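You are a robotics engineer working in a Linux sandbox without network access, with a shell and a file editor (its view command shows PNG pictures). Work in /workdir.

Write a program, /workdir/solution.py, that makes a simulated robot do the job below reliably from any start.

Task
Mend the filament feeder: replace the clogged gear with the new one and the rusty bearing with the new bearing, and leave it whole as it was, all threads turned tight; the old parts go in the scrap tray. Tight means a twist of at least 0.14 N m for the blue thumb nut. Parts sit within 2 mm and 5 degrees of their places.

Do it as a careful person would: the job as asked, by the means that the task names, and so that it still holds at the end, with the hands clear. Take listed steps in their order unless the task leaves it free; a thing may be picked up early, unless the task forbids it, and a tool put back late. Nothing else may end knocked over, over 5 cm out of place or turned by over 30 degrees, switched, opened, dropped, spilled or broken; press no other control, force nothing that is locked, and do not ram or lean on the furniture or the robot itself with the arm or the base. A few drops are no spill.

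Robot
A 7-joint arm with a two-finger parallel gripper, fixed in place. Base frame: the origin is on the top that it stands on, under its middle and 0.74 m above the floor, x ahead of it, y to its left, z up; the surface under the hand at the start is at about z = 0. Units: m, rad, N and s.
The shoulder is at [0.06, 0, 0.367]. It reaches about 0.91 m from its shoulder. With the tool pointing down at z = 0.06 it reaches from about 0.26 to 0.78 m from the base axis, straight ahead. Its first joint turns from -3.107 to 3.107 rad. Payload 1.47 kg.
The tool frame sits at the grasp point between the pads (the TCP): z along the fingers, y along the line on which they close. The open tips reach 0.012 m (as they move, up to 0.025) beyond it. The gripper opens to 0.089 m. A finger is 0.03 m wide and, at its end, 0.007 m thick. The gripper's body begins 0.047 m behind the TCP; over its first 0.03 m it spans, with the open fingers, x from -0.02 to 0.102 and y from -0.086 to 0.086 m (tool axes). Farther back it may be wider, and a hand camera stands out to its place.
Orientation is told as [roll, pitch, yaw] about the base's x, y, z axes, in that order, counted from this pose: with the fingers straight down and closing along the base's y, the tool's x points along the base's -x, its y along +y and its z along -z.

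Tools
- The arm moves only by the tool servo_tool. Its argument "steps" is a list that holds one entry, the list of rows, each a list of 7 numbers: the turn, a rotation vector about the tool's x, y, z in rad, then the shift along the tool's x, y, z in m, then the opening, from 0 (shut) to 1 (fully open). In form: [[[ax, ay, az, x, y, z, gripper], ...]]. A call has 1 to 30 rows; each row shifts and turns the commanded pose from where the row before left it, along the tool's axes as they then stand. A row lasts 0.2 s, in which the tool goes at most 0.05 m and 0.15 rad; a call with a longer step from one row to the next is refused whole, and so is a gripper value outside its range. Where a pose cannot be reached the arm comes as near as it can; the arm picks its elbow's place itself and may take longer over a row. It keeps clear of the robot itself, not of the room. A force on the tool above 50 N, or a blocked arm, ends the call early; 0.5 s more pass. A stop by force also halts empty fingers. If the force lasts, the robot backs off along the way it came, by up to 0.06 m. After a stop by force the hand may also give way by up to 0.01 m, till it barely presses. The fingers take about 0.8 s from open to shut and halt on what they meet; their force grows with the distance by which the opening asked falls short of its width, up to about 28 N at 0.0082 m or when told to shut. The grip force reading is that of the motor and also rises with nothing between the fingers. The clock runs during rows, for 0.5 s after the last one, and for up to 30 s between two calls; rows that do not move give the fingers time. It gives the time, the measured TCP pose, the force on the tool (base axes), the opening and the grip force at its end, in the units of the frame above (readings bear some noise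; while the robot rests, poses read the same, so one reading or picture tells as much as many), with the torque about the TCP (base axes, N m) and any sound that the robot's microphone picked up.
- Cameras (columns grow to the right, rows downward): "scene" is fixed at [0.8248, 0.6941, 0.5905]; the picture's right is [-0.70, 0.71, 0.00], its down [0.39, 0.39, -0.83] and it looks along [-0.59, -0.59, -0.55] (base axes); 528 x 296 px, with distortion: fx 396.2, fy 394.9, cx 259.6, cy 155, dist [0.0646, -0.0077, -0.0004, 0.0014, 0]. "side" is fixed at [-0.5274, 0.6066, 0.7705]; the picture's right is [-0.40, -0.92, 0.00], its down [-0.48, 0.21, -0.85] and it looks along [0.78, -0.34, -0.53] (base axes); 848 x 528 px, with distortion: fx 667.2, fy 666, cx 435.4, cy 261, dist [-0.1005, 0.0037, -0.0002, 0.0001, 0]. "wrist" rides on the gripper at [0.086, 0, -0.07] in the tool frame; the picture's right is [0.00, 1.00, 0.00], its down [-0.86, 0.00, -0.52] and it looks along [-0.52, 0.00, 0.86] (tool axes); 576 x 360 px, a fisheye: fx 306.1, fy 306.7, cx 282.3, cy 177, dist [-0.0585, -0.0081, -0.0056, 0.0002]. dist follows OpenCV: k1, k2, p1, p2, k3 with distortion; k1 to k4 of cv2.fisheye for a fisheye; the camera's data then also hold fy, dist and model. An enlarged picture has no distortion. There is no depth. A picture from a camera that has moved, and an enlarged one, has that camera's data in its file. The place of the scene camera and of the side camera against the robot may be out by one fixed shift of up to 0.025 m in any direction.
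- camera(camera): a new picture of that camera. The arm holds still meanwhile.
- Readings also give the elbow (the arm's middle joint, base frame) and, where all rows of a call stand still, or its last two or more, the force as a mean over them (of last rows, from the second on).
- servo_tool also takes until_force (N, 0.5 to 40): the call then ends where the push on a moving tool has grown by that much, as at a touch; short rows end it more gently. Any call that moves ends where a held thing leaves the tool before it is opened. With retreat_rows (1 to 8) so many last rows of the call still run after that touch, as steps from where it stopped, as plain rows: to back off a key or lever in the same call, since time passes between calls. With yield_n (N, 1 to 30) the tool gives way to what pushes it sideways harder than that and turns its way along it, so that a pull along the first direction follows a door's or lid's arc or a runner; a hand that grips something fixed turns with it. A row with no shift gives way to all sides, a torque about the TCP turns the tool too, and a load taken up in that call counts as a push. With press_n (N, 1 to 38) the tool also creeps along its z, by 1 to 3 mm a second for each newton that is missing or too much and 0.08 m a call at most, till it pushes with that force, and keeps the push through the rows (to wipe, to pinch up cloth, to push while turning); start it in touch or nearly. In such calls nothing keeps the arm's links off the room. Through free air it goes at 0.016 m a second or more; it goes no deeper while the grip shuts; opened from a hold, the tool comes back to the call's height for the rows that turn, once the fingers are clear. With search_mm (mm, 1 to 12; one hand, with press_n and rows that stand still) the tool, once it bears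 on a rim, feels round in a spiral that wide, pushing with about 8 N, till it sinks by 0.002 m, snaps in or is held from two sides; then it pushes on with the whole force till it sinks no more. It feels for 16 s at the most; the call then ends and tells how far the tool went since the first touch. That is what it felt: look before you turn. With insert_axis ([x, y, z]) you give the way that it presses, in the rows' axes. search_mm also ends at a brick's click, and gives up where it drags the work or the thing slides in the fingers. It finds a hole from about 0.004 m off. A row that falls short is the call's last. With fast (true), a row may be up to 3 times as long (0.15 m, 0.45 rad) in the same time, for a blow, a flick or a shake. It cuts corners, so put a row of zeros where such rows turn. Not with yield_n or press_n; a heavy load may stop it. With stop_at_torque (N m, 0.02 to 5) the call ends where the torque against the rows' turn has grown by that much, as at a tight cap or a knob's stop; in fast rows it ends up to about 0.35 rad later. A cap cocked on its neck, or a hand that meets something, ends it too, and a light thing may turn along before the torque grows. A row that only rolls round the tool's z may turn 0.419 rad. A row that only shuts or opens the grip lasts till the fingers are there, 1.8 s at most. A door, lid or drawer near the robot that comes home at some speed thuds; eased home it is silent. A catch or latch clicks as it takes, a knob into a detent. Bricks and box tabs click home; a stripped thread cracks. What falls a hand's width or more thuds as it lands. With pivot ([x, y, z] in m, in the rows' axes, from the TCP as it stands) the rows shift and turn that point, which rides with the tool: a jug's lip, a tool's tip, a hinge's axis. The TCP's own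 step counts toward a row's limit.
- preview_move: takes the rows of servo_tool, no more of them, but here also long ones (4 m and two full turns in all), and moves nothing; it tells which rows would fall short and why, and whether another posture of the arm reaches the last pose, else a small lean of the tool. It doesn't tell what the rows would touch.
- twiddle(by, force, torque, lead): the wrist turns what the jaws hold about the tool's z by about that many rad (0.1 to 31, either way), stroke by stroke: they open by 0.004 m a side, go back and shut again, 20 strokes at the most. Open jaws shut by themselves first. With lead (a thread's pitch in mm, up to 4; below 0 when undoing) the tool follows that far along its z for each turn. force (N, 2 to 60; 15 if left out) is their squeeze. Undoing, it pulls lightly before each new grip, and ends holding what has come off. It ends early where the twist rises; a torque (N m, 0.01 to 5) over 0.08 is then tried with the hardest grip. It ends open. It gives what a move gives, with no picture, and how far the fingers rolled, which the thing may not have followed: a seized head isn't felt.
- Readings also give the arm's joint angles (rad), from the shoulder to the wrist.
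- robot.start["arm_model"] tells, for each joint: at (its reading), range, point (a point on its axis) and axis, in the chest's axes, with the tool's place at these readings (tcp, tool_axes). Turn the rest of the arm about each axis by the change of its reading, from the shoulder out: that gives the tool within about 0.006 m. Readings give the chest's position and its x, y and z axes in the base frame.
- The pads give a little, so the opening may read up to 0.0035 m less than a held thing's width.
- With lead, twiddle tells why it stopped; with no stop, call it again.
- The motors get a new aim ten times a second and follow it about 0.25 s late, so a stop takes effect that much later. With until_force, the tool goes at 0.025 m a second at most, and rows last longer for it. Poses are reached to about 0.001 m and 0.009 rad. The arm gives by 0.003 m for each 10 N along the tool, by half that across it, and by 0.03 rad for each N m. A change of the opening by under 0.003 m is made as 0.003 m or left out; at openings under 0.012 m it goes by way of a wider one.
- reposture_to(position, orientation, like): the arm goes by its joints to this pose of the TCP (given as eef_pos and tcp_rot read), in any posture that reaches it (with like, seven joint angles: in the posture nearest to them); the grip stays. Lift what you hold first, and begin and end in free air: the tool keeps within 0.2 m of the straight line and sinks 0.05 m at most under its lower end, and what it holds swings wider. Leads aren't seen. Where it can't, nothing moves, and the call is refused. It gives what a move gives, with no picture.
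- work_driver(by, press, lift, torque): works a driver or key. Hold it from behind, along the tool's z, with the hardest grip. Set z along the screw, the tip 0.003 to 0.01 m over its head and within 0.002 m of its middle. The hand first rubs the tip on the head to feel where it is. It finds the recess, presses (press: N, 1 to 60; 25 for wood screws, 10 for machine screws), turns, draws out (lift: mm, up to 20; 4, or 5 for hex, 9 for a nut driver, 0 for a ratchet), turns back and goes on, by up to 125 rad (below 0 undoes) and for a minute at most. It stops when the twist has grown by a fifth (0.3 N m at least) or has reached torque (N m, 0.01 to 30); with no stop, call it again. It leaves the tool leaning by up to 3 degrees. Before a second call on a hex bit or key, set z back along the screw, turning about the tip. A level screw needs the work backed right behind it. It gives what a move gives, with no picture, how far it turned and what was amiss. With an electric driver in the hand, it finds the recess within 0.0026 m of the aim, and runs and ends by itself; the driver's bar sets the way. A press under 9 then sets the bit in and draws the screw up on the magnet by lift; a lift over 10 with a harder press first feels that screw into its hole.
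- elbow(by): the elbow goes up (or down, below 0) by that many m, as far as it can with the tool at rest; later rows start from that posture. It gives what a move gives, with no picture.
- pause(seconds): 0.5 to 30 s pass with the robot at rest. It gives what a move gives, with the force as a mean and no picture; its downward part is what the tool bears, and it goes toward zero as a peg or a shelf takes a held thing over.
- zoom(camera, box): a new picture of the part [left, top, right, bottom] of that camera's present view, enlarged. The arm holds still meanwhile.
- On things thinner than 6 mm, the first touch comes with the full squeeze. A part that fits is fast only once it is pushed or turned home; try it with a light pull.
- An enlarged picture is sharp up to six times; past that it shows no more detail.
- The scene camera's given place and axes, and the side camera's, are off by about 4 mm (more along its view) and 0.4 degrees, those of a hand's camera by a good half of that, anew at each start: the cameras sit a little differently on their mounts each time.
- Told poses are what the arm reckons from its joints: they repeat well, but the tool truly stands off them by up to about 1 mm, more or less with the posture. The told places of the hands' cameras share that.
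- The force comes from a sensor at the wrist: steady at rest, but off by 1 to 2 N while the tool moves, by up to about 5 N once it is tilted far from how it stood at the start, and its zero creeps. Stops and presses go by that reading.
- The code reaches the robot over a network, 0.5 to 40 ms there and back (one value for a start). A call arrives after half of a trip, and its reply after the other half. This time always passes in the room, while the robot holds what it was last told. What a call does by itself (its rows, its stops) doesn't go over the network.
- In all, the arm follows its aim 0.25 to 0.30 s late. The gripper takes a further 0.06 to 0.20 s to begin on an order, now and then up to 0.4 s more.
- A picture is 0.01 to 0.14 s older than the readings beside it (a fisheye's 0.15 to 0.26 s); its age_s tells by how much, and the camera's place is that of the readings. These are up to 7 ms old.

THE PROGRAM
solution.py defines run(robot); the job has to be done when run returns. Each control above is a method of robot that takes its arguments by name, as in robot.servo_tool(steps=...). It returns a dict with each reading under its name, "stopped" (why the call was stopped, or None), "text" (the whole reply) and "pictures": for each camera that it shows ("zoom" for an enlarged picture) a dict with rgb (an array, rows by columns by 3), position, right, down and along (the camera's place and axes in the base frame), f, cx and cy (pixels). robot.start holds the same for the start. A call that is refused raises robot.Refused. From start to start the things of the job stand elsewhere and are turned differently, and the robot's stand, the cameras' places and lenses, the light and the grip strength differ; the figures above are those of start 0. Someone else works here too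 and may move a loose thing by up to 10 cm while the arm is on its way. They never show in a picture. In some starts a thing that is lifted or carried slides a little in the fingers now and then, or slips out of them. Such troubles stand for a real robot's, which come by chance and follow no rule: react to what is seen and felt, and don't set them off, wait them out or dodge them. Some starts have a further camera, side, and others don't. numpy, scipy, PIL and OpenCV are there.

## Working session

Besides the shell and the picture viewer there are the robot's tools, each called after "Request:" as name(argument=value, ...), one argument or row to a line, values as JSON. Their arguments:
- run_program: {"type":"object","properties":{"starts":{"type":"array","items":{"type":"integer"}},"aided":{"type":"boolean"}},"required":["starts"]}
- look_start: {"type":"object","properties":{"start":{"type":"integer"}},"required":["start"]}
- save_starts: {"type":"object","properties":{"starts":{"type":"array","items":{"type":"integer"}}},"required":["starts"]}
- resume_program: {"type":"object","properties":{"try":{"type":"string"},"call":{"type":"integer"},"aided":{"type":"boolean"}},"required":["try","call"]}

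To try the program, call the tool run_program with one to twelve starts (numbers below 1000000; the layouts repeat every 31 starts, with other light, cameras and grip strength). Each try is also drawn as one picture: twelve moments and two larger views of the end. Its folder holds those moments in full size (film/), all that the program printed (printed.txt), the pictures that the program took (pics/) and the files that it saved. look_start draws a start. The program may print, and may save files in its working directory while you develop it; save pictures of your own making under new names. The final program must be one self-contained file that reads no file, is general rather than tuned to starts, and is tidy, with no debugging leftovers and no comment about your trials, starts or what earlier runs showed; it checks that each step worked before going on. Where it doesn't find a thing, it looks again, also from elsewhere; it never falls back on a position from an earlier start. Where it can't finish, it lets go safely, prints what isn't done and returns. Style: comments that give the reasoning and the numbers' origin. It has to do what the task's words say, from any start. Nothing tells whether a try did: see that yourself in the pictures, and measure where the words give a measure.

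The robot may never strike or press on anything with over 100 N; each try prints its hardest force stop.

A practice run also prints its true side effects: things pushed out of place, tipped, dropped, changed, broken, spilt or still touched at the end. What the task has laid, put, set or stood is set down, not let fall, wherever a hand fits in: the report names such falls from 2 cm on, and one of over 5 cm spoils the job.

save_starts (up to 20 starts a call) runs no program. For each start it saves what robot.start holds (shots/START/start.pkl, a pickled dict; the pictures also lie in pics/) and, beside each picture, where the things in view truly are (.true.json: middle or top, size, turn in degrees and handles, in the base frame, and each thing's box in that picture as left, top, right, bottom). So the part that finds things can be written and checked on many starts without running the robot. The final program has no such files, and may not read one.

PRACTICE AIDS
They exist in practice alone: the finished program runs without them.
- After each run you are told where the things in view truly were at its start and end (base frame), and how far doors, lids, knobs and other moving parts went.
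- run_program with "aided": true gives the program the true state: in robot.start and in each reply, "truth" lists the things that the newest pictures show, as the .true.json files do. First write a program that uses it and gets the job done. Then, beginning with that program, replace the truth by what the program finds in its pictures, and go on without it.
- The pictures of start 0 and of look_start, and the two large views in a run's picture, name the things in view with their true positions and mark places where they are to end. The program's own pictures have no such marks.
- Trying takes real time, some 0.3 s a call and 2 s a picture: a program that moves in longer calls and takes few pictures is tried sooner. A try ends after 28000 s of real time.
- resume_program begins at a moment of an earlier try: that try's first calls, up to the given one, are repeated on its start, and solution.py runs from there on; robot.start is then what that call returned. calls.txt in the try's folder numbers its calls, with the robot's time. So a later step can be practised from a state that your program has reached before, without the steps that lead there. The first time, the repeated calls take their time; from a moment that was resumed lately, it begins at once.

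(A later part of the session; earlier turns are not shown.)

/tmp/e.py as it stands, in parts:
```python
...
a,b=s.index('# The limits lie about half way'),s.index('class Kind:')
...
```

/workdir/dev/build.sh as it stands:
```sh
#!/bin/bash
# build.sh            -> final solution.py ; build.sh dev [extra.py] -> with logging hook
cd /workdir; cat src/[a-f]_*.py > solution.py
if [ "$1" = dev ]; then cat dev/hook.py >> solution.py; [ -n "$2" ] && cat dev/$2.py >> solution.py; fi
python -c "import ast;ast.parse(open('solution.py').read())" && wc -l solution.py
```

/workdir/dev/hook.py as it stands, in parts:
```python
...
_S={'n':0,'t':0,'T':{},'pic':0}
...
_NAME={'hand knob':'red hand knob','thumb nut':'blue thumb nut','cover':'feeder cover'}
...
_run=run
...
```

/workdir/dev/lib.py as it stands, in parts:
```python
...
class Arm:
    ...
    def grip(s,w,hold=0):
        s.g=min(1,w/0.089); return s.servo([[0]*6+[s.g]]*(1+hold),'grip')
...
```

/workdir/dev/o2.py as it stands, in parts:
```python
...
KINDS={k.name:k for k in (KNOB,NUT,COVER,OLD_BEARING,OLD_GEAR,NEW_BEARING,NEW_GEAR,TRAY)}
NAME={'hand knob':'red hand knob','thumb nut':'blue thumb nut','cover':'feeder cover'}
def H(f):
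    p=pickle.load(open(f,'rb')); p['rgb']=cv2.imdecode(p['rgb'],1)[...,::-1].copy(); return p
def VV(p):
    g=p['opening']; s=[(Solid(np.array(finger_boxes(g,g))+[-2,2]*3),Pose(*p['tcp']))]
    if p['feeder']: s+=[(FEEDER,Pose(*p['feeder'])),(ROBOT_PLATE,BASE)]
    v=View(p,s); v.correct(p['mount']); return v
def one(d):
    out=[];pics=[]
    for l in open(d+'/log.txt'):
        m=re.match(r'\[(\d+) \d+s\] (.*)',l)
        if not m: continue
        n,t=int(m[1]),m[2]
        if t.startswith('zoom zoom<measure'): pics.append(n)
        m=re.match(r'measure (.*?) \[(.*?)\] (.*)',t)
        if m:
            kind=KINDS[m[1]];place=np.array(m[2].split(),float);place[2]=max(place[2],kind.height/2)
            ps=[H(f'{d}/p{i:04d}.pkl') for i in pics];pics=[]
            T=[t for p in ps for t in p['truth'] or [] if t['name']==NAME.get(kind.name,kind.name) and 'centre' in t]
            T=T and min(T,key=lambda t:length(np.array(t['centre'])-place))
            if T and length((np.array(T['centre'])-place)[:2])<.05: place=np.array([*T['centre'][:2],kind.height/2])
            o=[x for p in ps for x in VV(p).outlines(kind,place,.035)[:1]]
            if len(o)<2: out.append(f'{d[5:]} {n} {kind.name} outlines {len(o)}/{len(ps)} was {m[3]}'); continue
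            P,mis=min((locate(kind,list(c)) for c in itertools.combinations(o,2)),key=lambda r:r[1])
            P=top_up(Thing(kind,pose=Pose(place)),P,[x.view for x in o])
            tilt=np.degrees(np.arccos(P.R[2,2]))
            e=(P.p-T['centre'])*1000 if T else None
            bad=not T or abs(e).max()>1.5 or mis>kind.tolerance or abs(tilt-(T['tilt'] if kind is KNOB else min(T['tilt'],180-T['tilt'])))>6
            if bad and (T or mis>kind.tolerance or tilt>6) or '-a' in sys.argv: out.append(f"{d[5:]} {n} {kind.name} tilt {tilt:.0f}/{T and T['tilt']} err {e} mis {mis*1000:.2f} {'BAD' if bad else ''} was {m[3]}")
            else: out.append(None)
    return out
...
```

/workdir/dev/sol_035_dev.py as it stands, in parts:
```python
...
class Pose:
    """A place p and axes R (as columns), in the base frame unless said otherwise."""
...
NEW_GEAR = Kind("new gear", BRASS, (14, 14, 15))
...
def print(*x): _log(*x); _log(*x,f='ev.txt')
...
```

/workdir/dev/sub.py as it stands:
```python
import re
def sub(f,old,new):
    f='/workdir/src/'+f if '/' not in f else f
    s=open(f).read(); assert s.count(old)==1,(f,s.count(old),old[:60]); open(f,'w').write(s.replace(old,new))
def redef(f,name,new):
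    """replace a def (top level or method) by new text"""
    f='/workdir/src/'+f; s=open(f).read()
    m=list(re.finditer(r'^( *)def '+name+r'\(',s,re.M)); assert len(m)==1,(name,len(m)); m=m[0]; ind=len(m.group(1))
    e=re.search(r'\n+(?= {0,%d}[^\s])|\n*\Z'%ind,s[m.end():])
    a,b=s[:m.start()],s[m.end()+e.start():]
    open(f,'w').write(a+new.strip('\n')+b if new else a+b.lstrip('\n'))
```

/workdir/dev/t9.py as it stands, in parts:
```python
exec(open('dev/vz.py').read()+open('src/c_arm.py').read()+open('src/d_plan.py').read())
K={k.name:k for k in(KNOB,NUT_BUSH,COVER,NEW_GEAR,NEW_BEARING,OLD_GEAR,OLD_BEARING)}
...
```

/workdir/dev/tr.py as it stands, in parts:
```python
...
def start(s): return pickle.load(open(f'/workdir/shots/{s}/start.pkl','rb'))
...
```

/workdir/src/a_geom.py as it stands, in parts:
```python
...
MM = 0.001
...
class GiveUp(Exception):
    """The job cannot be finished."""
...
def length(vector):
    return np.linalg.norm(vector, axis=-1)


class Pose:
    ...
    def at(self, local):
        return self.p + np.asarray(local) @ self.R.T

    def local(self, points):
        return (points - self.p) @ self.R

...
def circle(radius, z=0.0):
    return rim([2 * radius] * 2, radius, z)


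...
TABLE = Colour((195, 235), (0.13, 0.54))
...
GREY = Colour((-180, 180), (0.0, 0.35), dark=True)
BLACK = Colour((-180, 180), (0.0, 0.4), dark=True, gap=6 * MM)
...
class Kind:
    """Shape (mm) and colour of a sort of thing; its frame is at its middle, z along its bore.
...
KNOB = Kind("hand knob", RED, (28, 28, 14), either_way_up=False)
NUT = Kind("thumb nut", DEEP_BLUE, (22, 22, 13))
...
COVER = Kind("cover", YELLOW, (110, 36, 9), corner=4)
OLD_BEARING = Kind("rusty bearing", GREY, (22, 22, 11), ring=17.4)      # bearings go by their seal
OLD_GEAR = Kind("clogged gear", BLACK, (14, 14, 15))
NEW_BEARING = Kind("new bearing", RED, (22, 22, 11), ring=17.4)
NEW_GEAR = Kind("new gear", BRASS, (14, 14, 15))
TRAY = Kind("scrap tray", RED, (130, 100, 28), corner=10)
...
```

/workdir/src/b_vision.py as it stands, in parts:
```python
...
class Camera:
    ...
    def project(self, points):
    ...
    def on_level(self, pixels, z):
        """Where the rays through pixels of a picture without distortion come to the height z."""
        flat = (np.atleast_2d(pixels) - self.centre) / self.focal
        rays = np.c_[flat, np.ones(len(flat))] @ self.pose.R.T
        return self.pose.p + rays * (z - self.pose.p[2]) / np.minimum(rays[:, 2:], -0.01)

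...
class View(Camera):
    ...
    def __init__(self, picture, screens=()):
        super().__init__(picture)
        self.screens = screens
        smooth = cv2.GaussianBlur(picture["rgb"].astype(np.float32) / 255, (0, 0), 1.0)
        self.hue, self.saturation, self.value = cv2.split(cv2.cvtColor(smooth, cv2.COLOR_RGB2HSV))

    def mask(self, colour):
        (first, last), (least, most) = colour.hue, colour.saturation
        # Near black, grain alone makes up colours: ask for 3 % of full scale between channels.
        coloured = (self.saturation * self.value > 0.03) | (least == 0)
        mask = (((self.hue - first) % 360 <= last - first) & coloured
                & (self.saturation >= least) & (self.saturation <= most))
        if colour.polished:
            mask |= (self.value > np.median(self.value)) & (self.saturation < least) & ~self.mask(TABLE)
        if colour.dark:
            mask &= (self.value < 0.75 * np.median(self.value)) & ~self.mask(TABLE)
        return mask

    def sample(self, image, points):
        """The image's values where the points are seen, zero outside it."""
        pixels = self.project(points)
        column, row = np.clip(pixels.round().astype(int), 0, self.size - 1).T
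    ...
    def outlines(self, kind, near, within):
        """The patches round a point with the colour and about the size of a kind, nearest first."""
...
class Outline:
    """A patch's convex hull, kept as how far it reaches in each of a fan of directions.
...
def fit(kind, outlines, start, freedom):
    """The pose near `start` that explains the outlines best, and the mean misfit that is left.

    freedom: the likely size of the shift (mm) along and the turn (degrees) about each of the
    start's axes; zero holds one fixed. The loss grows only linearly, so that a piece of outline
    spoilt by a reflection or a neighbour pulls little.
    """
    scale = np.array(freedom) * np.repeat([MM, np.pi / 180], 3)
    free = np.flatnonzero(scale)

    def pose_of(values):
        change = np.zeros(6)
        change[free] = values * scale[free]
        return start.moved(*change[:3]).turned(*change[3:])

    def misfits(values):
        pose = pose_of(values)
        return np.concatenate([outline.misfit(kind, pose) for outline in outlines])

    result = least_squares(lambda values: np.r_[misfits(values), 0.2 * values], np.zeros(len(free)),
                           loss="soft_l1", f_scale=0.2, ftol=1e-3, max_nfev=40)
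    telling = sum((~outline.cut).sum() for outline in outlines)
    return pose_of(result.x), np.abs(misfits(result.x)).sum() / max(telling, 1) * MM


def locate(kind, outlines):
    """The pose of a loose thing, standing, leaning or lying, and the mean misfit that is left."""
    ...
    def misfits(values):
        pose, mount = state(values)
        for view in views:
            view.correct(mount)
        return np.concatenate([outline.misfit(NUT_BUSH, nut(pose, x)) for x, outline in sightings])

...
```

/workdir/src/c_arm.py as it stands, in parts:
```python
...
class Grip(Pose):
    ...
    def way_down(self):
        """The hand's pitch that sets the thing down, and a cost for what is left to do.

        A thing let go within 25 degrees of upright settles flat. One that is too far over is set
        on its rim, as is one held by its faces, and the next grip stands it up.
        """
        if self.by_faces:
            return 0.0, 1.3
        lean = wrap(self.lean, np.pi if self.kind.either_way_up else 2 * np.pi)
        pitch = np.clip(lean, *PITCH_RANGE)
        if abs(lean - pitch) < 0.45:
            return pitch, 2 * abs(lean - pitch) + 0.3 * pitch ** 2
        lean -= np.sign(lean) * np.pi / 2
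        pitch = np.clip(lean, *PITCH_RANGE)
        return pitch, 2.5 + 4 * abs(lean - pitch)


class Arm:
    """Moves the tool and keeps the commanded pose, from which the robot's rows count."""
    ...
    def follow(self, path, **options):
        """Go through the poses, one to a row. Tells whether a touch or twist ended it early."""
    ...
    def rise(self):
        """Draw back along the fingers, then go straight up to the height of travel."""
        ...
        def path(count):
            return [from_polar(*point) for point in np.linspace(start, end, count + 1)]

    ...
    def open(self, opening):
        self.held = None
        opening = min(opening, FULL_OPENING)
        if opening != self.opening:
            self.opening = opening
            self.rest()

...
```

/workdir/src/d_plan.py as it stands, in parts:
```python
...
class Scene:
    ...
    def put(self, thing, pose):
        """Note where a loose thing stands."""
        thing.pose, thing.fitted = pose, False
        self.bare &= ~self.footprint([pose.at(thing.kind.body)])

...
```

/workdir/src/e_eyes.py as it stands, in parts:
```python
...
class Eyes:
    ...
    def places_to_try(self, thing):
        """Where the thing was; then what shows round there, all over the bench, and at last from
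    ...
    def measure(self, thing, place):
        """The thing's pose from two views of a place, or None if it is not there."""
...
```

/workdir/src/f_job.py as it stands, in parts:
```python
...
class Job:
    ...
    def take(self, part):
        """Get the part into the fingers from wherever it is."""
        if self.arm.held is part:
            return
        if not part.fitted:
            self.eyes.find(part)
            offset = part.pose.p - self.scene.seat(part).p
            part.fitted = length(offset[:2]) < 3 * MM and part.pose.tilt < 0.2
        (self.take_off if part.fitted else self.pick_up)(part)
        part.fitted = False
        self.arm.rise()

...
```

```bash
cd /workdir; sed -i 's/np.arccos(P.R\[2,2\])/np.arccos(np.clip(P.R[2,2],-1,1))/; s/Pool(4)/Pool(2)/' dev/o2.py; export OMP_NUM_THREADS=1; time python dev/o2.py 035 037 2>&1 | cut -c1-170
```

```text
202 measures
035_start18 34 new gear tilt 7/0 err [ 1.4  3.9 -3.1] mis 0.19 BAD was tilt 0/0 err [-0.2  0.5 -0.5]
035_start18 70 scrap tray tilt 0/0 err [-4.6  3.2  0. ] mis 1.19 BAD was tilt 0/0 err [-4.6  3.1  0. ]
035_start18 257 scrap tray tilt 0/0 err [-4.7  3.   0. ] mis 1.18 BAD was tilt 0/0 err [-4.7  2.8  0. ]
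035_start18 284 scrap tray tilt 0/0 err [-1.1  2.   0. ] mis 1.86 BAD was tilt 0/0 err [-0.9  1.7  0. ]
035_start24 34 new gear tilt 1/0 err [-0.9  0.6 -3.8] mis 0.12 BAD was tilt 0/0 err [ 0.1 -0.3 -0.5]
035_start28 42 new gear tilt 6/0 err [-1.3 -0.1 -0.7] mis 0.15 BAD was tilt 0/0 err [ 0.   1.1 -0.5]
035_start28 350 new gear outlines 0/4 was NONE
035_start6 35 new gear outlines 0/10 was NONE
035_start7 62 scrap tray tilt 0/0 err [-0.4  2.9  0. ] mis 2.19 BAD was tilt 0/0 err [-0.   2.6  0. ]
035_start7 259 scrap tray tilt 0/0 err [0.1 2.9 0. ] mis 1.39 BAD was tilt 0/0 err [-0.2  2.7  0. ]
035_start7 288 scrap tray tilt 0/0 err [-0.   2.8  0. ] mis 1.40 BAD was tilt 0/0 err [-0.2  2.6  0. ]
035_start9 34 new gear tilt 3/0 err [ 2.6 -3.3 -7.5] mis 0.14 BAD was tilt 0/0 err [-0.1 -0.9 -0.5]
035_start9 70 scrap tray tilt 0/0 err [-0.7 -1.8  0. ] mis 0.94 BAD was tilt 0/0 err [-0.7 -1.8  0. ]
035_start9 264 scrap tray tilt 0/0 err [-0.5 -1.6  0. ] mis 0.95 BAD was tilt 0/0 err [-0.5 -1.6  0. ]
035_start9 291 scrap tray tilt 0/0 err [-0.5 -1.7  0. ] mis 0.95 BAD was tilt 0/0 err [-0.5 -1.7  0. ]
037_start1 54 new bearing tilt 64/0 err [-88.3  21.6  28.1] mis 0.08 BAD was NONE
037_start1 74 scrap tray tilt 0/0 err [-1.9  0.5  0. ] mis 1.48 BAD was tilt 0/0 err [-1.8  0.5  0. ]
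037_start1 226 thumb nut outlines 0/2 was NONE
037_start1 237 thumb nut tilt 9/0 err [-0.8 -0.5  0.7] mis 0.37 BAD was tilt 5/0 err [1.  0.5 3.2]
037_start1 260 thumb nut tilt 6/0 err [-0.2  0.2  3.1] mis 0.33 BAD was NONE
037_start1 390 cover outlines 0/2 was NONE
037_start1 401 cover tilt 23/24 err [ 0.1 -2.   4.6] mis 1.26 BAD was tilt 24/24 err [ 0.1 -2.   4.7]
037_start1 464 scrap tray tilt 0/0 err [-2.   0.8  0. ] mis 1.38 BAD was tilt 0/0 err [-1.9  0.8  0. ]
037_start1 489 scrap tray tilt 0/0 err [-1.8  0.4  0. ] mis 1.48 BAD was tilt 0/0 err [-1.6  0.3  0. ]
037_start1 513 scrap tray tilt 0/0 err [-2.   0.6  0. ] mis 1.42 BAD was tilt 0/0 err [-1.8  0.5  0. ]
037_start1 519 clogged gear outlines 1/2 was NONE
037_start1 533 clogged gear tilt 42/90 err [ 97.5 105.3  -1.4] mis 0.45 BAD was NONE
037_start1 539 clogged gear tilt 0/90 err [-59.1   5.4   0.5] mis 0.65 BAD was tilt 0/90 err [-59.3   5.8   0.5]
037_start1 545 clogged gear tilt 0/90 err [-59.4   5.4   0.5] mis 0.25 BAD was tilt 0/90 err [-59.2   5.6   0.5]
037_start1 555 scrap tray tilt 0/0 err [-1.6  0.6  0. ] mis 1.47 BAD was tilt 0/0 err [-1.5  0.6  0. ]
037_start1 561 clogged gear tilt 0/90 err [-59.6   5.5   0.5] mis 0.27 BAD was tilt 0/90 err [-59.4   5.7   0.5]
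037_start1 567 clogged gear tilt 0/90 err [-59.3   5.6   0.5] mis 0.38 BAD was tilt 0/90 err [-59.3   5.8   0.5]
037_start1 577 scrap tray tilt 0/0 err [-1.7  0.8  0. ] mis 1.41 BAD was tilt 0/0 err [-1.5  0.7  0. ]
037_start1 583 clogged gear tilt 0/90 err [-59.4   5.4   0.5] mis 0.31 BAD was tilt 0/90 err [-59.2   5.6   0.5]
037_start1 589 clogged gear tilt 0/90 err [-59.3   5.6   0.5] mis 0.30 BAD was tilt 0/90 err [-59.1   5.8   0.5]
037_start1 608 clogged gear tilt 0/90 err [-59.4   5.3   0.5] mis 0.27 BAD was tilt 0/90 err [-59.3   5.5   0.5]
037_start1 614 clogged gear tilt 0/90 err [-59.5   5.6   0.5] mis 0.27 BAD was tilt 0/90 err [-59.4   5.8   0.5]
037_start1 624 scrap tray tilt 0/0 err [-1.7  0.6  0. ] mis 1.48 BAD was tilt 0/0 err [-1.6  0.6  0. ]
037_start1 630 clogged gear tilt 0/90 err [-59.1   5.5   0.5] mis 0.29 BAD was tilt 0/90 err [-58.9   5.8   0.5]
037_start1 636 clogged gear tilt 0/90 err [-59.5   5.4   0.5] mis 0.27 BAD was tilt 0/90 err [-59.3   5.6   0.5]
037_start1 646 scrap tray tilt 0/0 err [-1.7  0.6  0. ] mis 1.44 BAD was tilt 0/0 err [-1.6  0.6  0. ]
037_start1 652 clogged gear tilt 0/90 err [-59.1   5.5   0.5] mis 0.43 BAD was tilt 0/90 err [-58.9   5.7   0.5]
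037_start1 658 clogged gear tilt 0/90 err [-59.2   5.6   0.5] mis 0.28 BAD was tilt 0/90 err [-58.9   5.9   0.5]
037_start1 677 clogged gear tilt 0/90 err [-59.3   5.6   0.5] mis 0.29 BAD was tilt 0/90 err [-59.1   5.8   0.5]
037_start1 683 clogged gear tilt 0/90 err [-59.3   5.6   0.5] mis 0.27 BAD was tilt 0/90 err [-59.1   5.8   0.5]
037_start14 48 new bearing tilt 0/0 err [ 0.   1.6 -0.5] mis 0.28 BAD was tilt 0/0 err [ 0.   1.6 -0.5]
037_start14 62 scrap tray tilt 0/0 err [-0.5  1.9  0. ] mis 1.11 BAD was tilt 0/0 err [-0.5  1.9  0. ]
037_start14 210 thumb nut tilt 0/0 err [ 0.4  1.9 -0.5] mis 0.22 BAD was NONE
037_start14 218 thumb nut tilt 0/0 err [ 0.6  1.9 -0.5] mis 0.18 BAD was tilt 0/0 err [ 0.6  1.9 -0.5]
037_start14 341 cover tilt 0/0 err [ 0.4  1.9 -0.5] mis 0.26 BAD was tilt 0/0 err [ 0.4  1.9 -0.5]
037_start14 369 scrap tray tilt 0/0 err [-0.5  1.9  0. ] mis 1.15 BAD was tilt 0/0 err [-0.5  1.9  0. ]
037_start14 398 scrap tray tilt 0/0 err [-0.6  2.1  0. ] mis 1.17 BAD was tilt 0/0 err [-0.6  2.1  0. ]
037_start14 432 rusty bearing tilt 0/158 err [  25.8 -127.6   -3.5] mis 0.06 BAD was tilt 89/158 err [   3.5 -144.2   -4. ]
037_start14 442 scrap tray tilt 0/0 err [-0.5  1.9  0. ] mis 1.21 BAD was tilt 0/0 err [-0.5  1.9  0. ]
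037_start14 454 rusty bearing tilt 86/158 err [  26.5 -131.2   18.5] mis 0.19 BAD was NONE
037_start14 472 rusty bearing tilt 0/158 err [  25.4 -134.1   -3.5] mis 1.87 BAD was NONE
037_start14 553 rusty bearing tilt 0/158 err [  25.2 -134.3   -3.5] mis 1.91 BAD was NONE
037_start14 573 rusty bearing tilt 41/158 err [  26.5 -133.8   -7.4] mis 1.16 BAD was NONE
037_start14 605 rusty bearing tilt 0/158 err [  25.1 -133.4   -3.5] mis 1.83 BAD was NONE
037_start14 637 rusty bearing outlines 1/4 was NONE
037_start14 651 rusty bearing tilt 0/158 err [  25.  -133.5   -3.5] mis 1.79 BAD was NONE
037_start14 665 rusty bearing tilt 0/158 err [  25.  -133.3   -3.5] mis 1.84 BAD was NONE
037_start14 816 clogged gear tilt 73/90 err [-1.8  1.5 -2.3] mis 0.52 BAD was tilt 86/90 err [-0.5  1.3 -0.1]
037_start14 822 clogged gear tilt 74/90 err [-1.7  1.4 -1.6] mis 0.62 BAD was tilt 86/90 err [-0.6  1.2  0.1]
037_start14 880 new gear outlines 1/2 was NONE
037_start14 888 new gear tilt 89/90 err [ 0.5  2.  -1.2] mis 0.28 BAD was tilt 89/90 err [ 0.5  2.  -1.2]
037_start14 920 new gear tilt 0/0 err [-0.   1.6 -0.5] mis 0.14 BAD was tilt 0/0 err [-0.   1.6 -0.5]
037_start14 1012 cover tilt 0/0 err [-0.2  1.9 -0.5] mis 0.23 BAD was tilt 0/0 err [-0.2  1.9 -0.5]
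037_start14 1137 thumb nut tilt 0/0 err [ 0.2  1.8 -0.5] mis 0.18 BAD was tilt 0/0 err [ 0.2  1.8 -0.5]
037_start14 1233 hand knob tilt 0/0 err [0.  1.6 0. ] mis 0.25 BAD was tilt 0/0 err [0.  1.6 0. ]
037_start16 235 thumb nut outlines 0/2 was NONE
037_start16 251 thumb nut tilt 75/[] err None mis 0.78 BAD was NONE
037_start16 260 thumb nut tilt 62/[] err None mis 0.74 BAD was NONE
037_start16 300 thumb nut outlines 0/2 was NONE
037_start27 84 hand knob outlines 1/2 was NONE
real	0m37.791s
user	0m54.970s
sys	0m0.726s
```

```bash
cd /workdir; cat > dev/o3.py <<'EOF'
# o3.py kind run:n,n ... : crop with the outline's hull as the code sees it
import sys; A=sys.argv[1:]
exec(open('dev/o2.py').read().split('def one')[0])
kind=KINDS[A[0]];ims=[];S=200
for a in A[1:]:
    d,ns=a.split(':')
    for n in ns.split(','):
        n=int(n);lines=[int(l[1:].split()[0]) for l in open(f'runs/{d}/log.txt') if 'zoom zoom<measure' in l]
        for i in [i for i in lines if i<=n][-2:]:
            p=H(f'runs/{d}/p{i:04d}.pkl');v=VV(p);c=v.on_level([288,288],kind.height/2)[0]
            T=[np.array(t['centre']) for t in p['truth'] or [] if t['name']==NAME.get(kind.name,kind.name) and 'centre' in t]
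            X=min(T,key=lambda t:length(t-c)) if T else c
            if length(X-c)>.05: X=c
            u=v.project(X)[0];h=int((kind.length/2+.014)*v.focal[0]/v.pose.local(X)[2]);k=S/(2*h)
            M=np.array([[k,0,S/2-k*u[0]],[0,k,S/2-k*u[1]]])
            im=cv2.warpAffine(p['rgb'][...,::-1].copy(),M,(S,S),flags=cv2.INTER_CUBIC);im=(255*(im/255)**.75).astype(np.uint8)
            m=cv2.warpAffine(v.mask(kind.colour).astype(np.uint8),M,(S,S),flags=0)
            cv2.drawContours(im,cv2.findContours(m,cv2.RETR_LIST,1)[0],-1,(0,255,0),1)
            for o in v.outlines(kind,np.array([*X[:2],kind.height/2]),.035)[:1]:
                F=Outline.FAN.T
                for j in range(48):
                    q=np.linalg.solve(F[[j,j-1]],o.reach[[j,j-1]])@M[:,:2].T+M[:,2]
                    cv2.circle(im,tuple(q.round().astype(int)),1,(0,0,255) if o.cut[j] else (255,255,255),-1)
            cv2.putText(im,f'{d[4:]}:{i}',(2,12),0,.4,(255,255,255));ims.append(im)
C=min(6,len(ims))
while len(ims)%C: ims.append(ims[0]*0)
cv2.imwrite('v/a.png',np.vstack([np.hstack(ims[i:i+C]) for i in range(0,len(ims),C)]))
EOF
python dev/o3.py 'new gear' 035_start18:34 035_start24:34 035_start28:42 035_start9:34 037_start14:880,888; diff <(sed -n '/^# The limits/,/^TRAY_FLOOR/p' dev/src_036/a_geom.py) <(sed -n '/^# The limits/,/^TRAY_FLOOR/p' src/a_geom.py); sed -n '/def mask/,/^class Outline/p' dev/src_036/b_vision.py
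```

```text
1,3c1,3
< # The limits lie about half way to the nearest other colour: red things have hue 3, the feeder's
< # stand and rust 19, brass 41, the cover 46; the table (214) and the nuts (219) differ by their
< # saturation, 0.3 against 0.67, as do rust and the stand, 0.55 against 0.8.
---
> # The limits lie about half way to the nearest other colour. Red things have hue 3, rust and the
> # feeder's stand 19, brass 41, the cover 46. The table (214) and the nuts (219) differ by their
> # saturation, 0.3 against 0.67; grey things take up to 0.27 from the colour of the light.
4a5
> PALE_RED = Colour((-45, 12), (0.12, 1.0))   # the tray's floor, where the lamp may glare
7c8
< BRASS = Colour((26, 90), (0.25, 1.0), polished=True)
---
> BRASS = Colour((26, 90), (0.25, 1.0), polished=True, gap=4 * MM)
8a10
> BLUE = Colour((195, 240), (0.25, 1.0))      # a nut from afar, paled by blur
11,12c13,14
< BLACK = Colour((-180, 180), (0.0, 0.16))
< BLUE = Colour((195, 240), (0.25, 1.0))      # a nut from afar, paled by blur
---
> GREY = Colour((-180, 180), (0.0, 0.35), dark=True)
> BLACK = Colour((-180, 180), (0.0, 0.4), dark=True, gap=6 * MM)
45c47
< OLD_BEARING = Kind("rusty bearing", RUST, (22, 22, 11))
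---
> OLD_BEARING = Kind("rusty bearing", GREY, (22, 22, 11), ring=17.4)      # bearings go by their seal
    def mask(self, colour):
        (first, last), (least, most) = colour.hue, colour.saturation
        # Near black, grain alone makes up colours: ask for 3 % of full scale between channels.
        coloured = (self.saturation * self.value > 0.03) | (least == 0)
        mask = (((self.hue - first) % 360 <= last - first) & coloured
                & (self.saturation >= least) & (self.saturation <= most))
        if colour.polished:
            mask |= (self.value > np.median(self.value)) & (self.saturation < least) & ~self.mask(TABLE)
        return mask

    def sample(self, image, points):
        """The image's values where the points are seen, zero outside it."""
        pixels = self.project(points)
        column, row = np.clip(pixels.round().astype(int), 0, self.size - 1).T
        return image[row, column] * self.inside(pixels)

    def sees(self, points, margin=0.0):
        seen = self.inside(self.project(points))
        for solid, pose in self.screens:
            seen &= ~solid.hides(pose, self.pose.p, points, margin)
        return seen

    def share(self, colour, points):
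        """The share of the points that show a colour, of those that are in view."""
        shown = self.sample(self.mask(colour), points)[self.sees(points)]
        return shown.mean() if len(shown) else 0.0

    def outlines(self, kind, near, within):
        """The patches round a point with the colour and about the size of a kind, nearest first."""
        gap = kind.colour.polished * 4 * MM * self.focal[0] / length(near - self.pose.p)
        bridge = cv2.getStructuringElement(cv2.MORPH_ELLIPSE, (max(3, int(gap) | 1),) * 2)
        mask = cv2.morphologyEx(self.mask(kind.colour).astype(np.uint8), cv2.MORPH_CLOSE, bridge)
        found = []
        for contour in cv2.findContours(mask, cv2.RETR_LIST, cv2.CHAIN_APPROX_SIMPLE)[0]:
            if cv2.contourArea(contour, oriented=True) > -20:       # a hole or a speck
                continue
            centre, radius = cv2.minEnclosingCircle(contour)
            place = self.on_level(centre, near[2])[0]
            span = 2 * radius * self.pose.local(place)[2] / self.focal[0]
            if 0.55 < span / kind.span < 1.9 and length(place - near) < within:
                found.append(Outline(self, contour[:, 0], place))
        return sorted(found, key=lambda outline: length(outline.place - near))


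class Outline:
```

View /workdir/v/a.png

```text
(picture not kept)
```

```bash
cd /workdir; for s in 18 24 9; do grep -E "^\[(34) .*(locate|measure)" runs/035_start$s/log.txt; done; diff <(sed -n '/^class Outline/,/^def find_feeder/p' dev/src_036/b_vision.py) <(sed -n '/^class Outline/,/^def find_feeder/p' src/b_vision.py) | head -30; diff <(sed -n '/^def fit/,/^def find_feeder/p' dev/sol_035_dev.py) <(sed -n '/^def fit/,/^def top_up/p' src/b_vision.py) | head -40; cat > /tmp/t.py <<'EOF'
import sys
exec(open('dev/o2.py').read().split('def one')[0])
np.set_printoptions(precision=4)
for d in ('035_start18','035_start24','035_start9'):
    ps=[H(f'runs/{d}/p{i:04d}.pkl') for i in (31,34)]
    T=[t for t in ps[1]['truth'] if t['name']=='new gear'][0]
    pl=np.array([*T['centre'][:2],.0075])
    o=[VV(p).outlines(NEW_GEAR,pl,.035)[0] for p in ps]
    print(d,T['centre'],[x.place for x in o],[x.cut.mean() for x in o],ps[0]['mount'])
    P,m=fit(NEW_GEAR,o,Pose(pl),(50,50,0,0,0,0));print(P.p,m*1000)
    P,m=locate(NEW_GEAR,o);print(P.p,m*1000)
EOF
python /tmp/t.py
```

```text
[34 37s] zoom zoom<measure
[34 37s] locate new gear 2 [ 0.3658 -0.1255  0.0075] misfit 0.31 cut [0.0, 0.0] tilt 0/0 err [-0.2  0.5 -0.5]
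[34 37s] measure new gear [ 0.357 -0.116 -0.007] tilt 0/0 err [-0.2  0.5 -0.5]
[34 36s] zoom zoom<measure
[34 36s] locate new gear 2 [ 0.1311 -0.4333  0.0075] misfit 0.19 cut [0.0, 0.0] tilt 0/0 err [ 0.1 -0.3 -0.5]
[34 36s] measure new gear [ 0.134 -0.438  0.017] tilt 0/0 err [ 0.1 -0.3 -0.5]
[34 37s] zoom zoom<measure
[34 37s] locate new gear 2 [0.4129 0.3341 0.0075] misfit 0.20 cut [0.0, 0.0] tilt 0/0 err [-0.1 -0.9 -0.5]
[34 37s] measure new gear [0.418 0.339 0.026] tilt 0/0 err [-0.1 -0.9 -0.5]
15c15
<         self.cut = ~view.sees(view.on_level(beyond, place[2]))
---
>         self.cut = ~view.sees(view.on_level(beyond, place[2]), margin=1 * MM)
61,62c61,63
<     tipped = [start.turned(y=tilt) for start in headings for tilt in (-0.5, 0.5, np.pi / 2)]
<     free, free_misfit = best([standing] + tipped * kind.round, (30, 30, 30, 60, 60, spin))
---
>     tipped = [start.at_height(middle[2]).turned(x=tilt)
>               for start in headings for tilt in (-0.5, 0.5, np.pi / 2)]
>     free, free_misfit = best([standing] + tipped, (30, 30, 30, 60, 60, spin))
65a67,84
> 
> 
> def top_up(thing, pose, views):
>     """The pose with its z through the thing's top, which an outline cannot tell.
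> 
>     Only the knob's faces differ: it has a blind bore underneath, a dark spot. Where no view
>     shows a face well, it is taken to lie as it was put.
>     """
>     kind, vote = thing.kind, pose.R[2, 2]
>     if not kind.either_way_up:
>         vote = 0.2 * pose.R[:, 2] @ thing.pose.R[:, 2]
>         for view in views:
>             eye = pose.local(view.pose.p)
>             facing, side = eye[2] / length(eye), np.sign(eye[2])
>             middle, bore, face = (view.sample(view.value, pose.at(circle(radius, side * kind.height / 2))).min()
>                                   for radius in (0.7 * MM, 2 * MM, 7 * MM))
>             vote += -side if min(middle, bore) < 0.8 * face and abs(facing) > 0.25 else facing ** 3
>     return pose if vote > 0 else pose.turned(x=np.pi)
37,38c37,39
<     tipped = [start.turned(y=tilt) for start in headings for tilt in (-0.5, 0.5, np.pi / 2)]
<     free, free_misfit = best([standing] + tipped * kind.round, (30, 30, 30, 60, 60, spin))
---
>     tipped = [start.at_height(middle[2]).turned(x=tilt)
>               for start in headings for tilt in (-0.5, 0.5, np.pi / 2)]
>     free, free_misfit = best([standing] + tipped, (30, 30, 30, 60, 60, spin))
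44,730c45
< FEEDER_SCORE = 0.2      # the feeder scores about 0.5, its picture on the leaflet about 0.1
< 
< 
< def find_feeder(view):
< def fit_to_mount(kind, x, z, lean):
<     """Whether a part can go on its post as it is held: straight, in the pads' middle, and with
<     its foot no higher than the fingertips."""
<     return (abs(lean) < 0.09 and abs(x) < 3.5 * MM and pad_contact(kind, x, z, lean) > 4 * MM
<             and z + kind.height / 2 > tip_reach(kind.width) - 1.5 * MM)
< 
< 
< def way_down(kind, lean):
<     """The hand's pitch that sets a leaning thing down, and a cost for what is left to do.
< 
<     A thing let go within 25 degrees of upright settles flat. One that is too far over is set on
<     its rim, and the next grip stands it up.
<     """
<     lean = wrap(lean, np.pi if kind.either_way_up else 2 * np.pi)
<     pitch = np.clip(lean, *PITCH_RANGE)
<     if abs(lean - pitch) < 0.45:
<         return pitch, 2 * abs(lean - pitch) + 0.3 * pitch ** 2
<     lean -= np.sign(lean) * np.pi / 2
<     pitch = np.clip(lean, *PITCH_RANGE)
<     return pitch, 2.5 + 4 * abs(lean - pitch)
< 
< 
< def grips(kind, pose):
<     """All ways to take a thing across its width, as (cost, tool pose, opening).
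< 
<     A grip straight along the bore costs nothing. Any other costs 1 or more, as the thing must
<     then be put down and taken anew; it serves for things that are far, hemmed in or fallen over.
<     """
035_start18 [0.366, -0.126, 0.008] [array([ 0.3657, -0.126 ,  0.0075]), array([ 0.3656, -0.1252,  0.0075])] [np.float64(0.0), np.float64(0.0)] [ 0.0029  0.0011 -0.0043  0.0002  0.0006 -0.0012]
[ 0.3658 -0.1255  0.0075] 0.2938450751180543
[ 0.3658 -0.1255  0.0075] 0.2938438305645986
035_start24 [0.131, -0.433, 0.008] [array([ 0.131 , -0.4335,  0.0075]), array([ 0.131 , -0.4329,  0.0075])] [np.float64(0.0), np.float64(0.0)] [0.0011 0.001  0.0004 0.0013 0.0027 0.0021]
[ 0.1311 -0.4333  0.0075] 0.19894059795375588
[ 0.1311 -0.4333  0.0075] 0.1989397391370367
035_start9 [0.413, 0.335, 0.008] [array([0.4129, 0.3338, 0.0075]), array([0.4127, 0.3341, 0.0075])] [np.float64(0.0), np.float64(0.0)] [ 0.      0.0001 -0.0037  0.0011 -0.0038  0.0005]
[0.4129 0.3341 0.0075] 0.21950917149083868
[0.4129 0.3341 0.0075] 0.21950885580877913
```

```bash
cd /workdir; sed -i "s/t.startswith('zoom zoom<measure')/t.startswith('zoom zoom<measure') and 'feeder' not in t/" dev/o2.py; python dev/o3.py 'rusty bearing' 037_start14:432,454,472; cp v/a.png v/b.png;  python dev/o3.py 'clogged gear' 037_start14:816,822 037_start1:533; python -c "
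import cv2,numpy as np
cv2.imwrite('v/a.png',np.vstack([cv2.imread('v/b.png'),cv2.imread('v/a.png')]))"
```

```text
(no output)
```

View /workdir/v/a.png

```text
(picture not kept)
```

```bash
cd /workdir; cat > /tmp/e.py <<'EOF'
import sys; sys.path.insert(0,'dev')
from sub import *
sub('b_vision.py','''        if colour.dark:
            mask &= (self.value < 0.75 * np.median(self.value)) & ~self.mask(TABLE)
        return mask
''','''        if colour.dark:
            # In any light the table, shaded or not, has 1.4 times the blue to red of a grey thing.
            table = np.median(np.r_[self.blueness[self.mask(TABLE)], 1.4])
            mask &= (self.value < 0.75 * np.median(self.value)) & (self.blueness < table / 1.17)
            mask = ndimage.binary_opening(mask, np.ones((3, 3)))    # orange blurs into blue as grey
        return mask
''')
sub('b_vision.py','''cv2.COLOR_RGB2HSV))
''','''cv2.COLOR_RGB2HSV))
        self.blueness = smooth[..., 2] / np.maximum(smooth[..., 0], 0.01)
''')
sub('b_vision.py','''    result = least_squares(lambda values: np.r_[misfits(values), 0.2 * values], np.zeros(len(free)),
                           loss="soft_l1", f_scale=0.2, ftol=1e-3, max_nfev=40)
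''','''    def residuals(values):
        under_table = max(0.0, -pose_of(values).at(kind.body)[:, 2].min() / MM - 0.5)
        return np.r_[misfits(values), 0.2 * values, 10 * under_table]

    result = least_squares(residuals, np.zeros(len(free)), loss="soft_l1", f_scale=0.2,
                           ftol=1e-3, max_nfev=40)
''')
EOF
python /tmp/e.py; dev/build.sh; cat > /tmp/t.py <<'EOF'
import sys
exec(open('dev/o2.py').read().split('def one')[0])
# masks of the old parts wherever they show, in many lights
ims=[];S=130
for d in sorted(glob.glob('runs/03[057]_*'))[:16]:
  for name,col,who in (('clogged gear',BLACK,'shows_in'),('rusty bearing',GREY,'shows_in'),('new gear',BLACK,'measure')):
    L=[int(l[1:].split()[0]) for l in open(d+'/log.txt') if f'zoom zoom<{who}' in l and 'feeder' not in l]
    im=np.zeros((S,S,3),np.uint8)
    for i in L[::-1]:
        p=H(f'{d}/p{i:04d}.pkl');v=VV(p)
        T=[np.array(t['centre']) for t in p['truth'] or [] if t['name']==name and 'centre' in t]
        if not T or (abs(v.project(T[0])-288)>200).any(): continue
        X=T[0];u=v.project(X)[0];h=int(.022*v.focal[0]/v.pose.local(X)[2]);k=S/(2*h)
        M=np.array([[k,0,S/2-k*u[0]],[0,k,S/2-k*u[1]]])
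        im=cv2.warpAffine(p['rgb'][...,::-1].copy(),M,(S,S),flags=cv2.INTER_CUBIC);im=(255*(im/255)**.75).astype(np.uint8)
        m=cv2.warpAffine(v.mask(col).astype(np.uint8),M,(S,S),flags=0)
        cv2.drawContours(im,cv2.findContours(m,cv2.RETR_LIST,1)[0],-1,(0,255,0),1);break
    ims.append(im)
C=9
while len(ims)%C: ims.append(ims[0]*0)
cv2.imwrite('v/a.png',np.vstack([np.hstack(ims[i:i+C]) for i in range(0,len(ims),C)]))
EOF
python /tmp/t.py
```

```text
1597 solution.py
```

View /workdir/v/a.png

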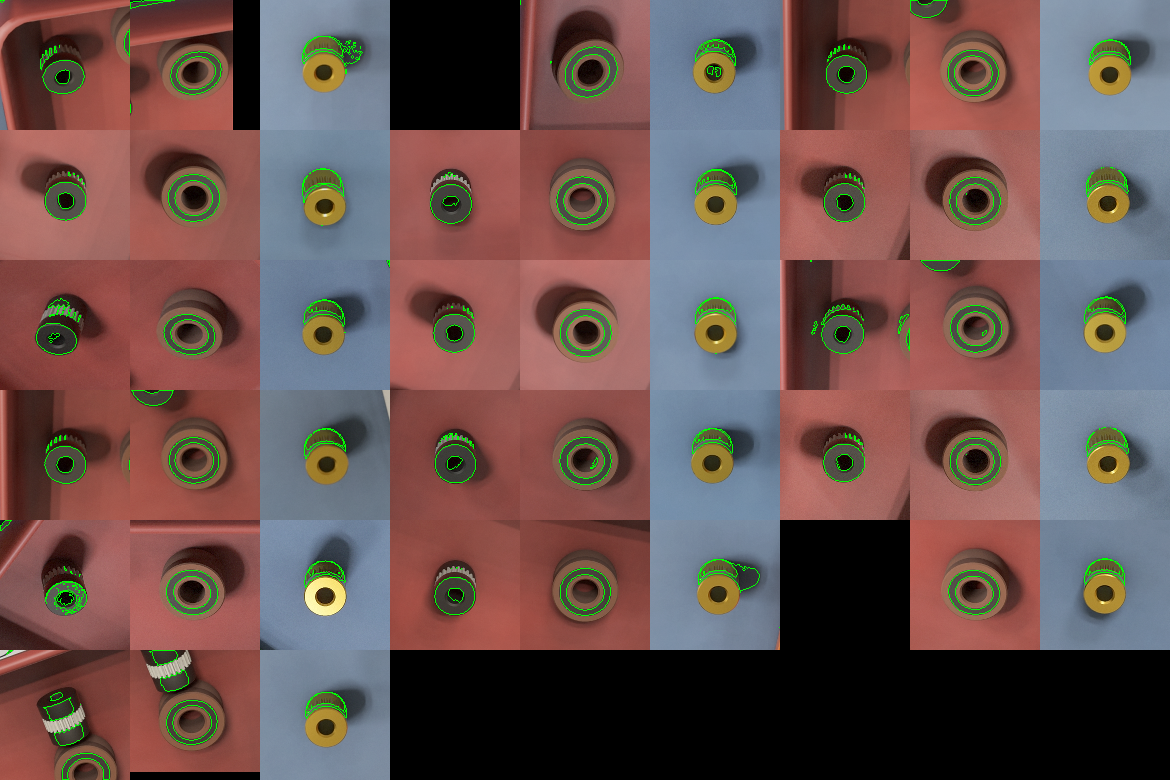

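```bash
cd /workdir; cat > /tmp/e.py <<'EOF'
import sys; sys.path.insert(0,'dev')
from sub import *
sub('a_geom.py','''OLD_GEAR = Kind("clogged gear", BLACK, (14, 14, 15))
''','''OLD_GEAR = Kind("clogged gear", BLACK, (14, 14, 15))
OLD_GEAR.tolerance *= 1.6       # its glossy sides take on the colour of what it stands on
''')
sub('c_arm.py','''        on its rim, as is one held by its faces, and the next grip stands it up.
        """
        if self.by_faces:
''','''        on its rim, as is one held by its faces, and the next grip stands it up. Scrap may lie anyhow.
        """
        if self.by_faces or self.kind in (OLD_GEAR, OLD_BEARING):
''')
redef('e_eyes.py','find','''
    def find(self, thing, doubted=False):
        """Note where a loose thing is. If its last place is doubted, all others are tried first."""
        places = self.places_to_try(thing)
        if doubted:
            others = (place for place in places if length(place - thing.pose.p) > 40 * MM)
            places = itertools.chain(others, [thing.pose.p])
        for place in places:
            pose = self.measure(thing, place)
            if pose is not None:
                self.scene.put(thing, pose)
                return
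        raise GiveUp(f"the {thing.kind.name} is nowhere to be seen")
''')
sub('f_job.py','''            self.eyes.find(part)
            offset''','''            self.eyes.find(part, doubted=len(self.failed_grips) % 3 == 2)
            offset''')
EOF
python /tmp/e.py
cat > dev/drop.py <<'EOF'

# ---- own drops, to practise the recovery
_DROP={'hand knob':2,'thumb nut':2,'cover':1,'rusty bearing':1,'clogged gear':1,'new gear':1,'new bearing':1}
def _main(robot):
    rng=np.random.default_rng(int(robot.start['pictures']['wrist']['rgb'].sum()))
    travel=Arm.travel; follow=Arm.follow; st={'on':False}
    def t2(s,goal):
        if s.held and _DROP.get(s.held.kind.name,0)>0 and (s.held.kind not in (KNOB,NUT,COVER) or rng.random()<.5):
            _DROP[s.held.kind.name]-=1; s.rise(); st['on']=True
        try: travel(s,goal)
        finally: st['on']=False
    def f2(s,path,**o):
        if st['on'] and s.held and len(path)>2:
            st['on']=False; k=max(0,min(len(path)-2,rng.integers(-1,len(path)))); th=s.held
            if k: follow(s,path[:k])
            s.opening=s.grip.width+.006
            try: follow(s,path[k:k+2])
            finally:
                s.opening=0
                try: s.follow([s.pose]*8)
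                finally:
                    robot.camera(camera='scene'); robot.camera(camera='wrist'); F=_S['job'].scene.feeder
                    print('DROP',th.kind.name,'hand',(F.local(s.pose.p)*1000).round(),'->',*(f"{(F.local(np.array(t['centre']))*1000).round()} tilt {t['tilt']}" for t in _S['T'][_NAME.get(th.kind.name,th.kind.name)]))
        return follow(s,path,**o)
    Arm.travel=t2; Arm.follow=f2
    _run(robot)
EOF
dev/build.sh dev drop; OMP_NUM_THREADS=1 python dev/o2.py 035 037 2>&1 | grep -v "scrap tray\|start1 .*clogged\|start14 .*rusty" | cut -c1-150
```

```text
1693 solution.py
202 measures
035_start28 350 new gear outlines 0/4 was NONE
035_start6 35 new gear outlines 0/2 was NONE
037_start1 54 new bearing tilt 64/0 err [-88.3  21.6  28.1] mis 0.08 BAD was NONE
037_start1 226 thumb nut outlines 0/2 was NONE
037_start1 237 thumb nut tilt 9/0 err [-0.8 -0.5  0.7] mis 0.37 BAD was tilt 5/0 err [1.  0.5 3.2]
037_start1 260 thumb nut tilt 6/0 err [-0.2  0.2  3.1] mis 0.33 BAD was NONE
037_start1 390 cover outlines 0/2 was NONE
037_start1 401 cover tilt 24/24 err [ 0.1 -2.   4.7] mis 1.26 BAD was tilt 24/24 err [ 0.1 -2.   4.7]
037_start14 48 new bearing tilt 0/0 err [ 0.   1.6 -0.5] mis 0.28 BAD was tilt 0/0 err [ 0.   1.6 -0.5]
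037_start14 210 thumb nut tilt 0/0 err [ 0.4  1.9 -0.5] mis 0.22 BAD was NONE
037_start14 218 thumb nut tilt 0/0 err [ 0.6  1.9 -0.5] mis 0.18 BAD was tilt 0/0 err [ 0.6  1.9 -0.5]
037_start14 341 cover tilt 0/0 err [ 0.4  1.9 -0.5] mis 0.26 BAD was tilt 0/0 err [ 0.4  1.9 -0.5]
037_start14 880 new gear outlines 1/2 was NONE
037_start14 888 new gear tilt 90/90 err [ 0.5  1.8 -0.5] mis 0.30 BAD was tilt 89/90 err [ 0.5  2.  -1.2]
037_start14 920 new gear tilt 0/0 err [-0.   1.6 -0.5] mis 0.14 BAD was tilt 0/0 err [-0.   1.6 -0.5]
037_start14 1012 cover tilt 0/0 err [-0.2  1.9 -0.5] mis 0.23 BAD was tilt 0/0 err [-0.2  1.9 -0.5]
037_start14 1137 thumb nut tilt 0/0 err [ 0.2  1.8 -0.5] mis 0.18 BAD was tilt 0/0 err [ 0.2  1.8 -0.5]
037_start14 1233 hand knob tilt 0/0 err [0.  1.6 0. ] mis 0.25 BAD was tilt 0/0 err [0.  1.6 0. ]
037_start16 235 thumb nut outlines 0/2 was NONE
037_start16 251 thumb nut tilt 75/[] err None mis 0.78 BAD was NONE
037_start16 260 thumb nut tilt 60/[] err None mis 0.75 BAD was NONE
037_start16 300 thumb nut outlines 0/2 was NONE
037_start27 84 hand knob outlines 1/2 was NONE
```

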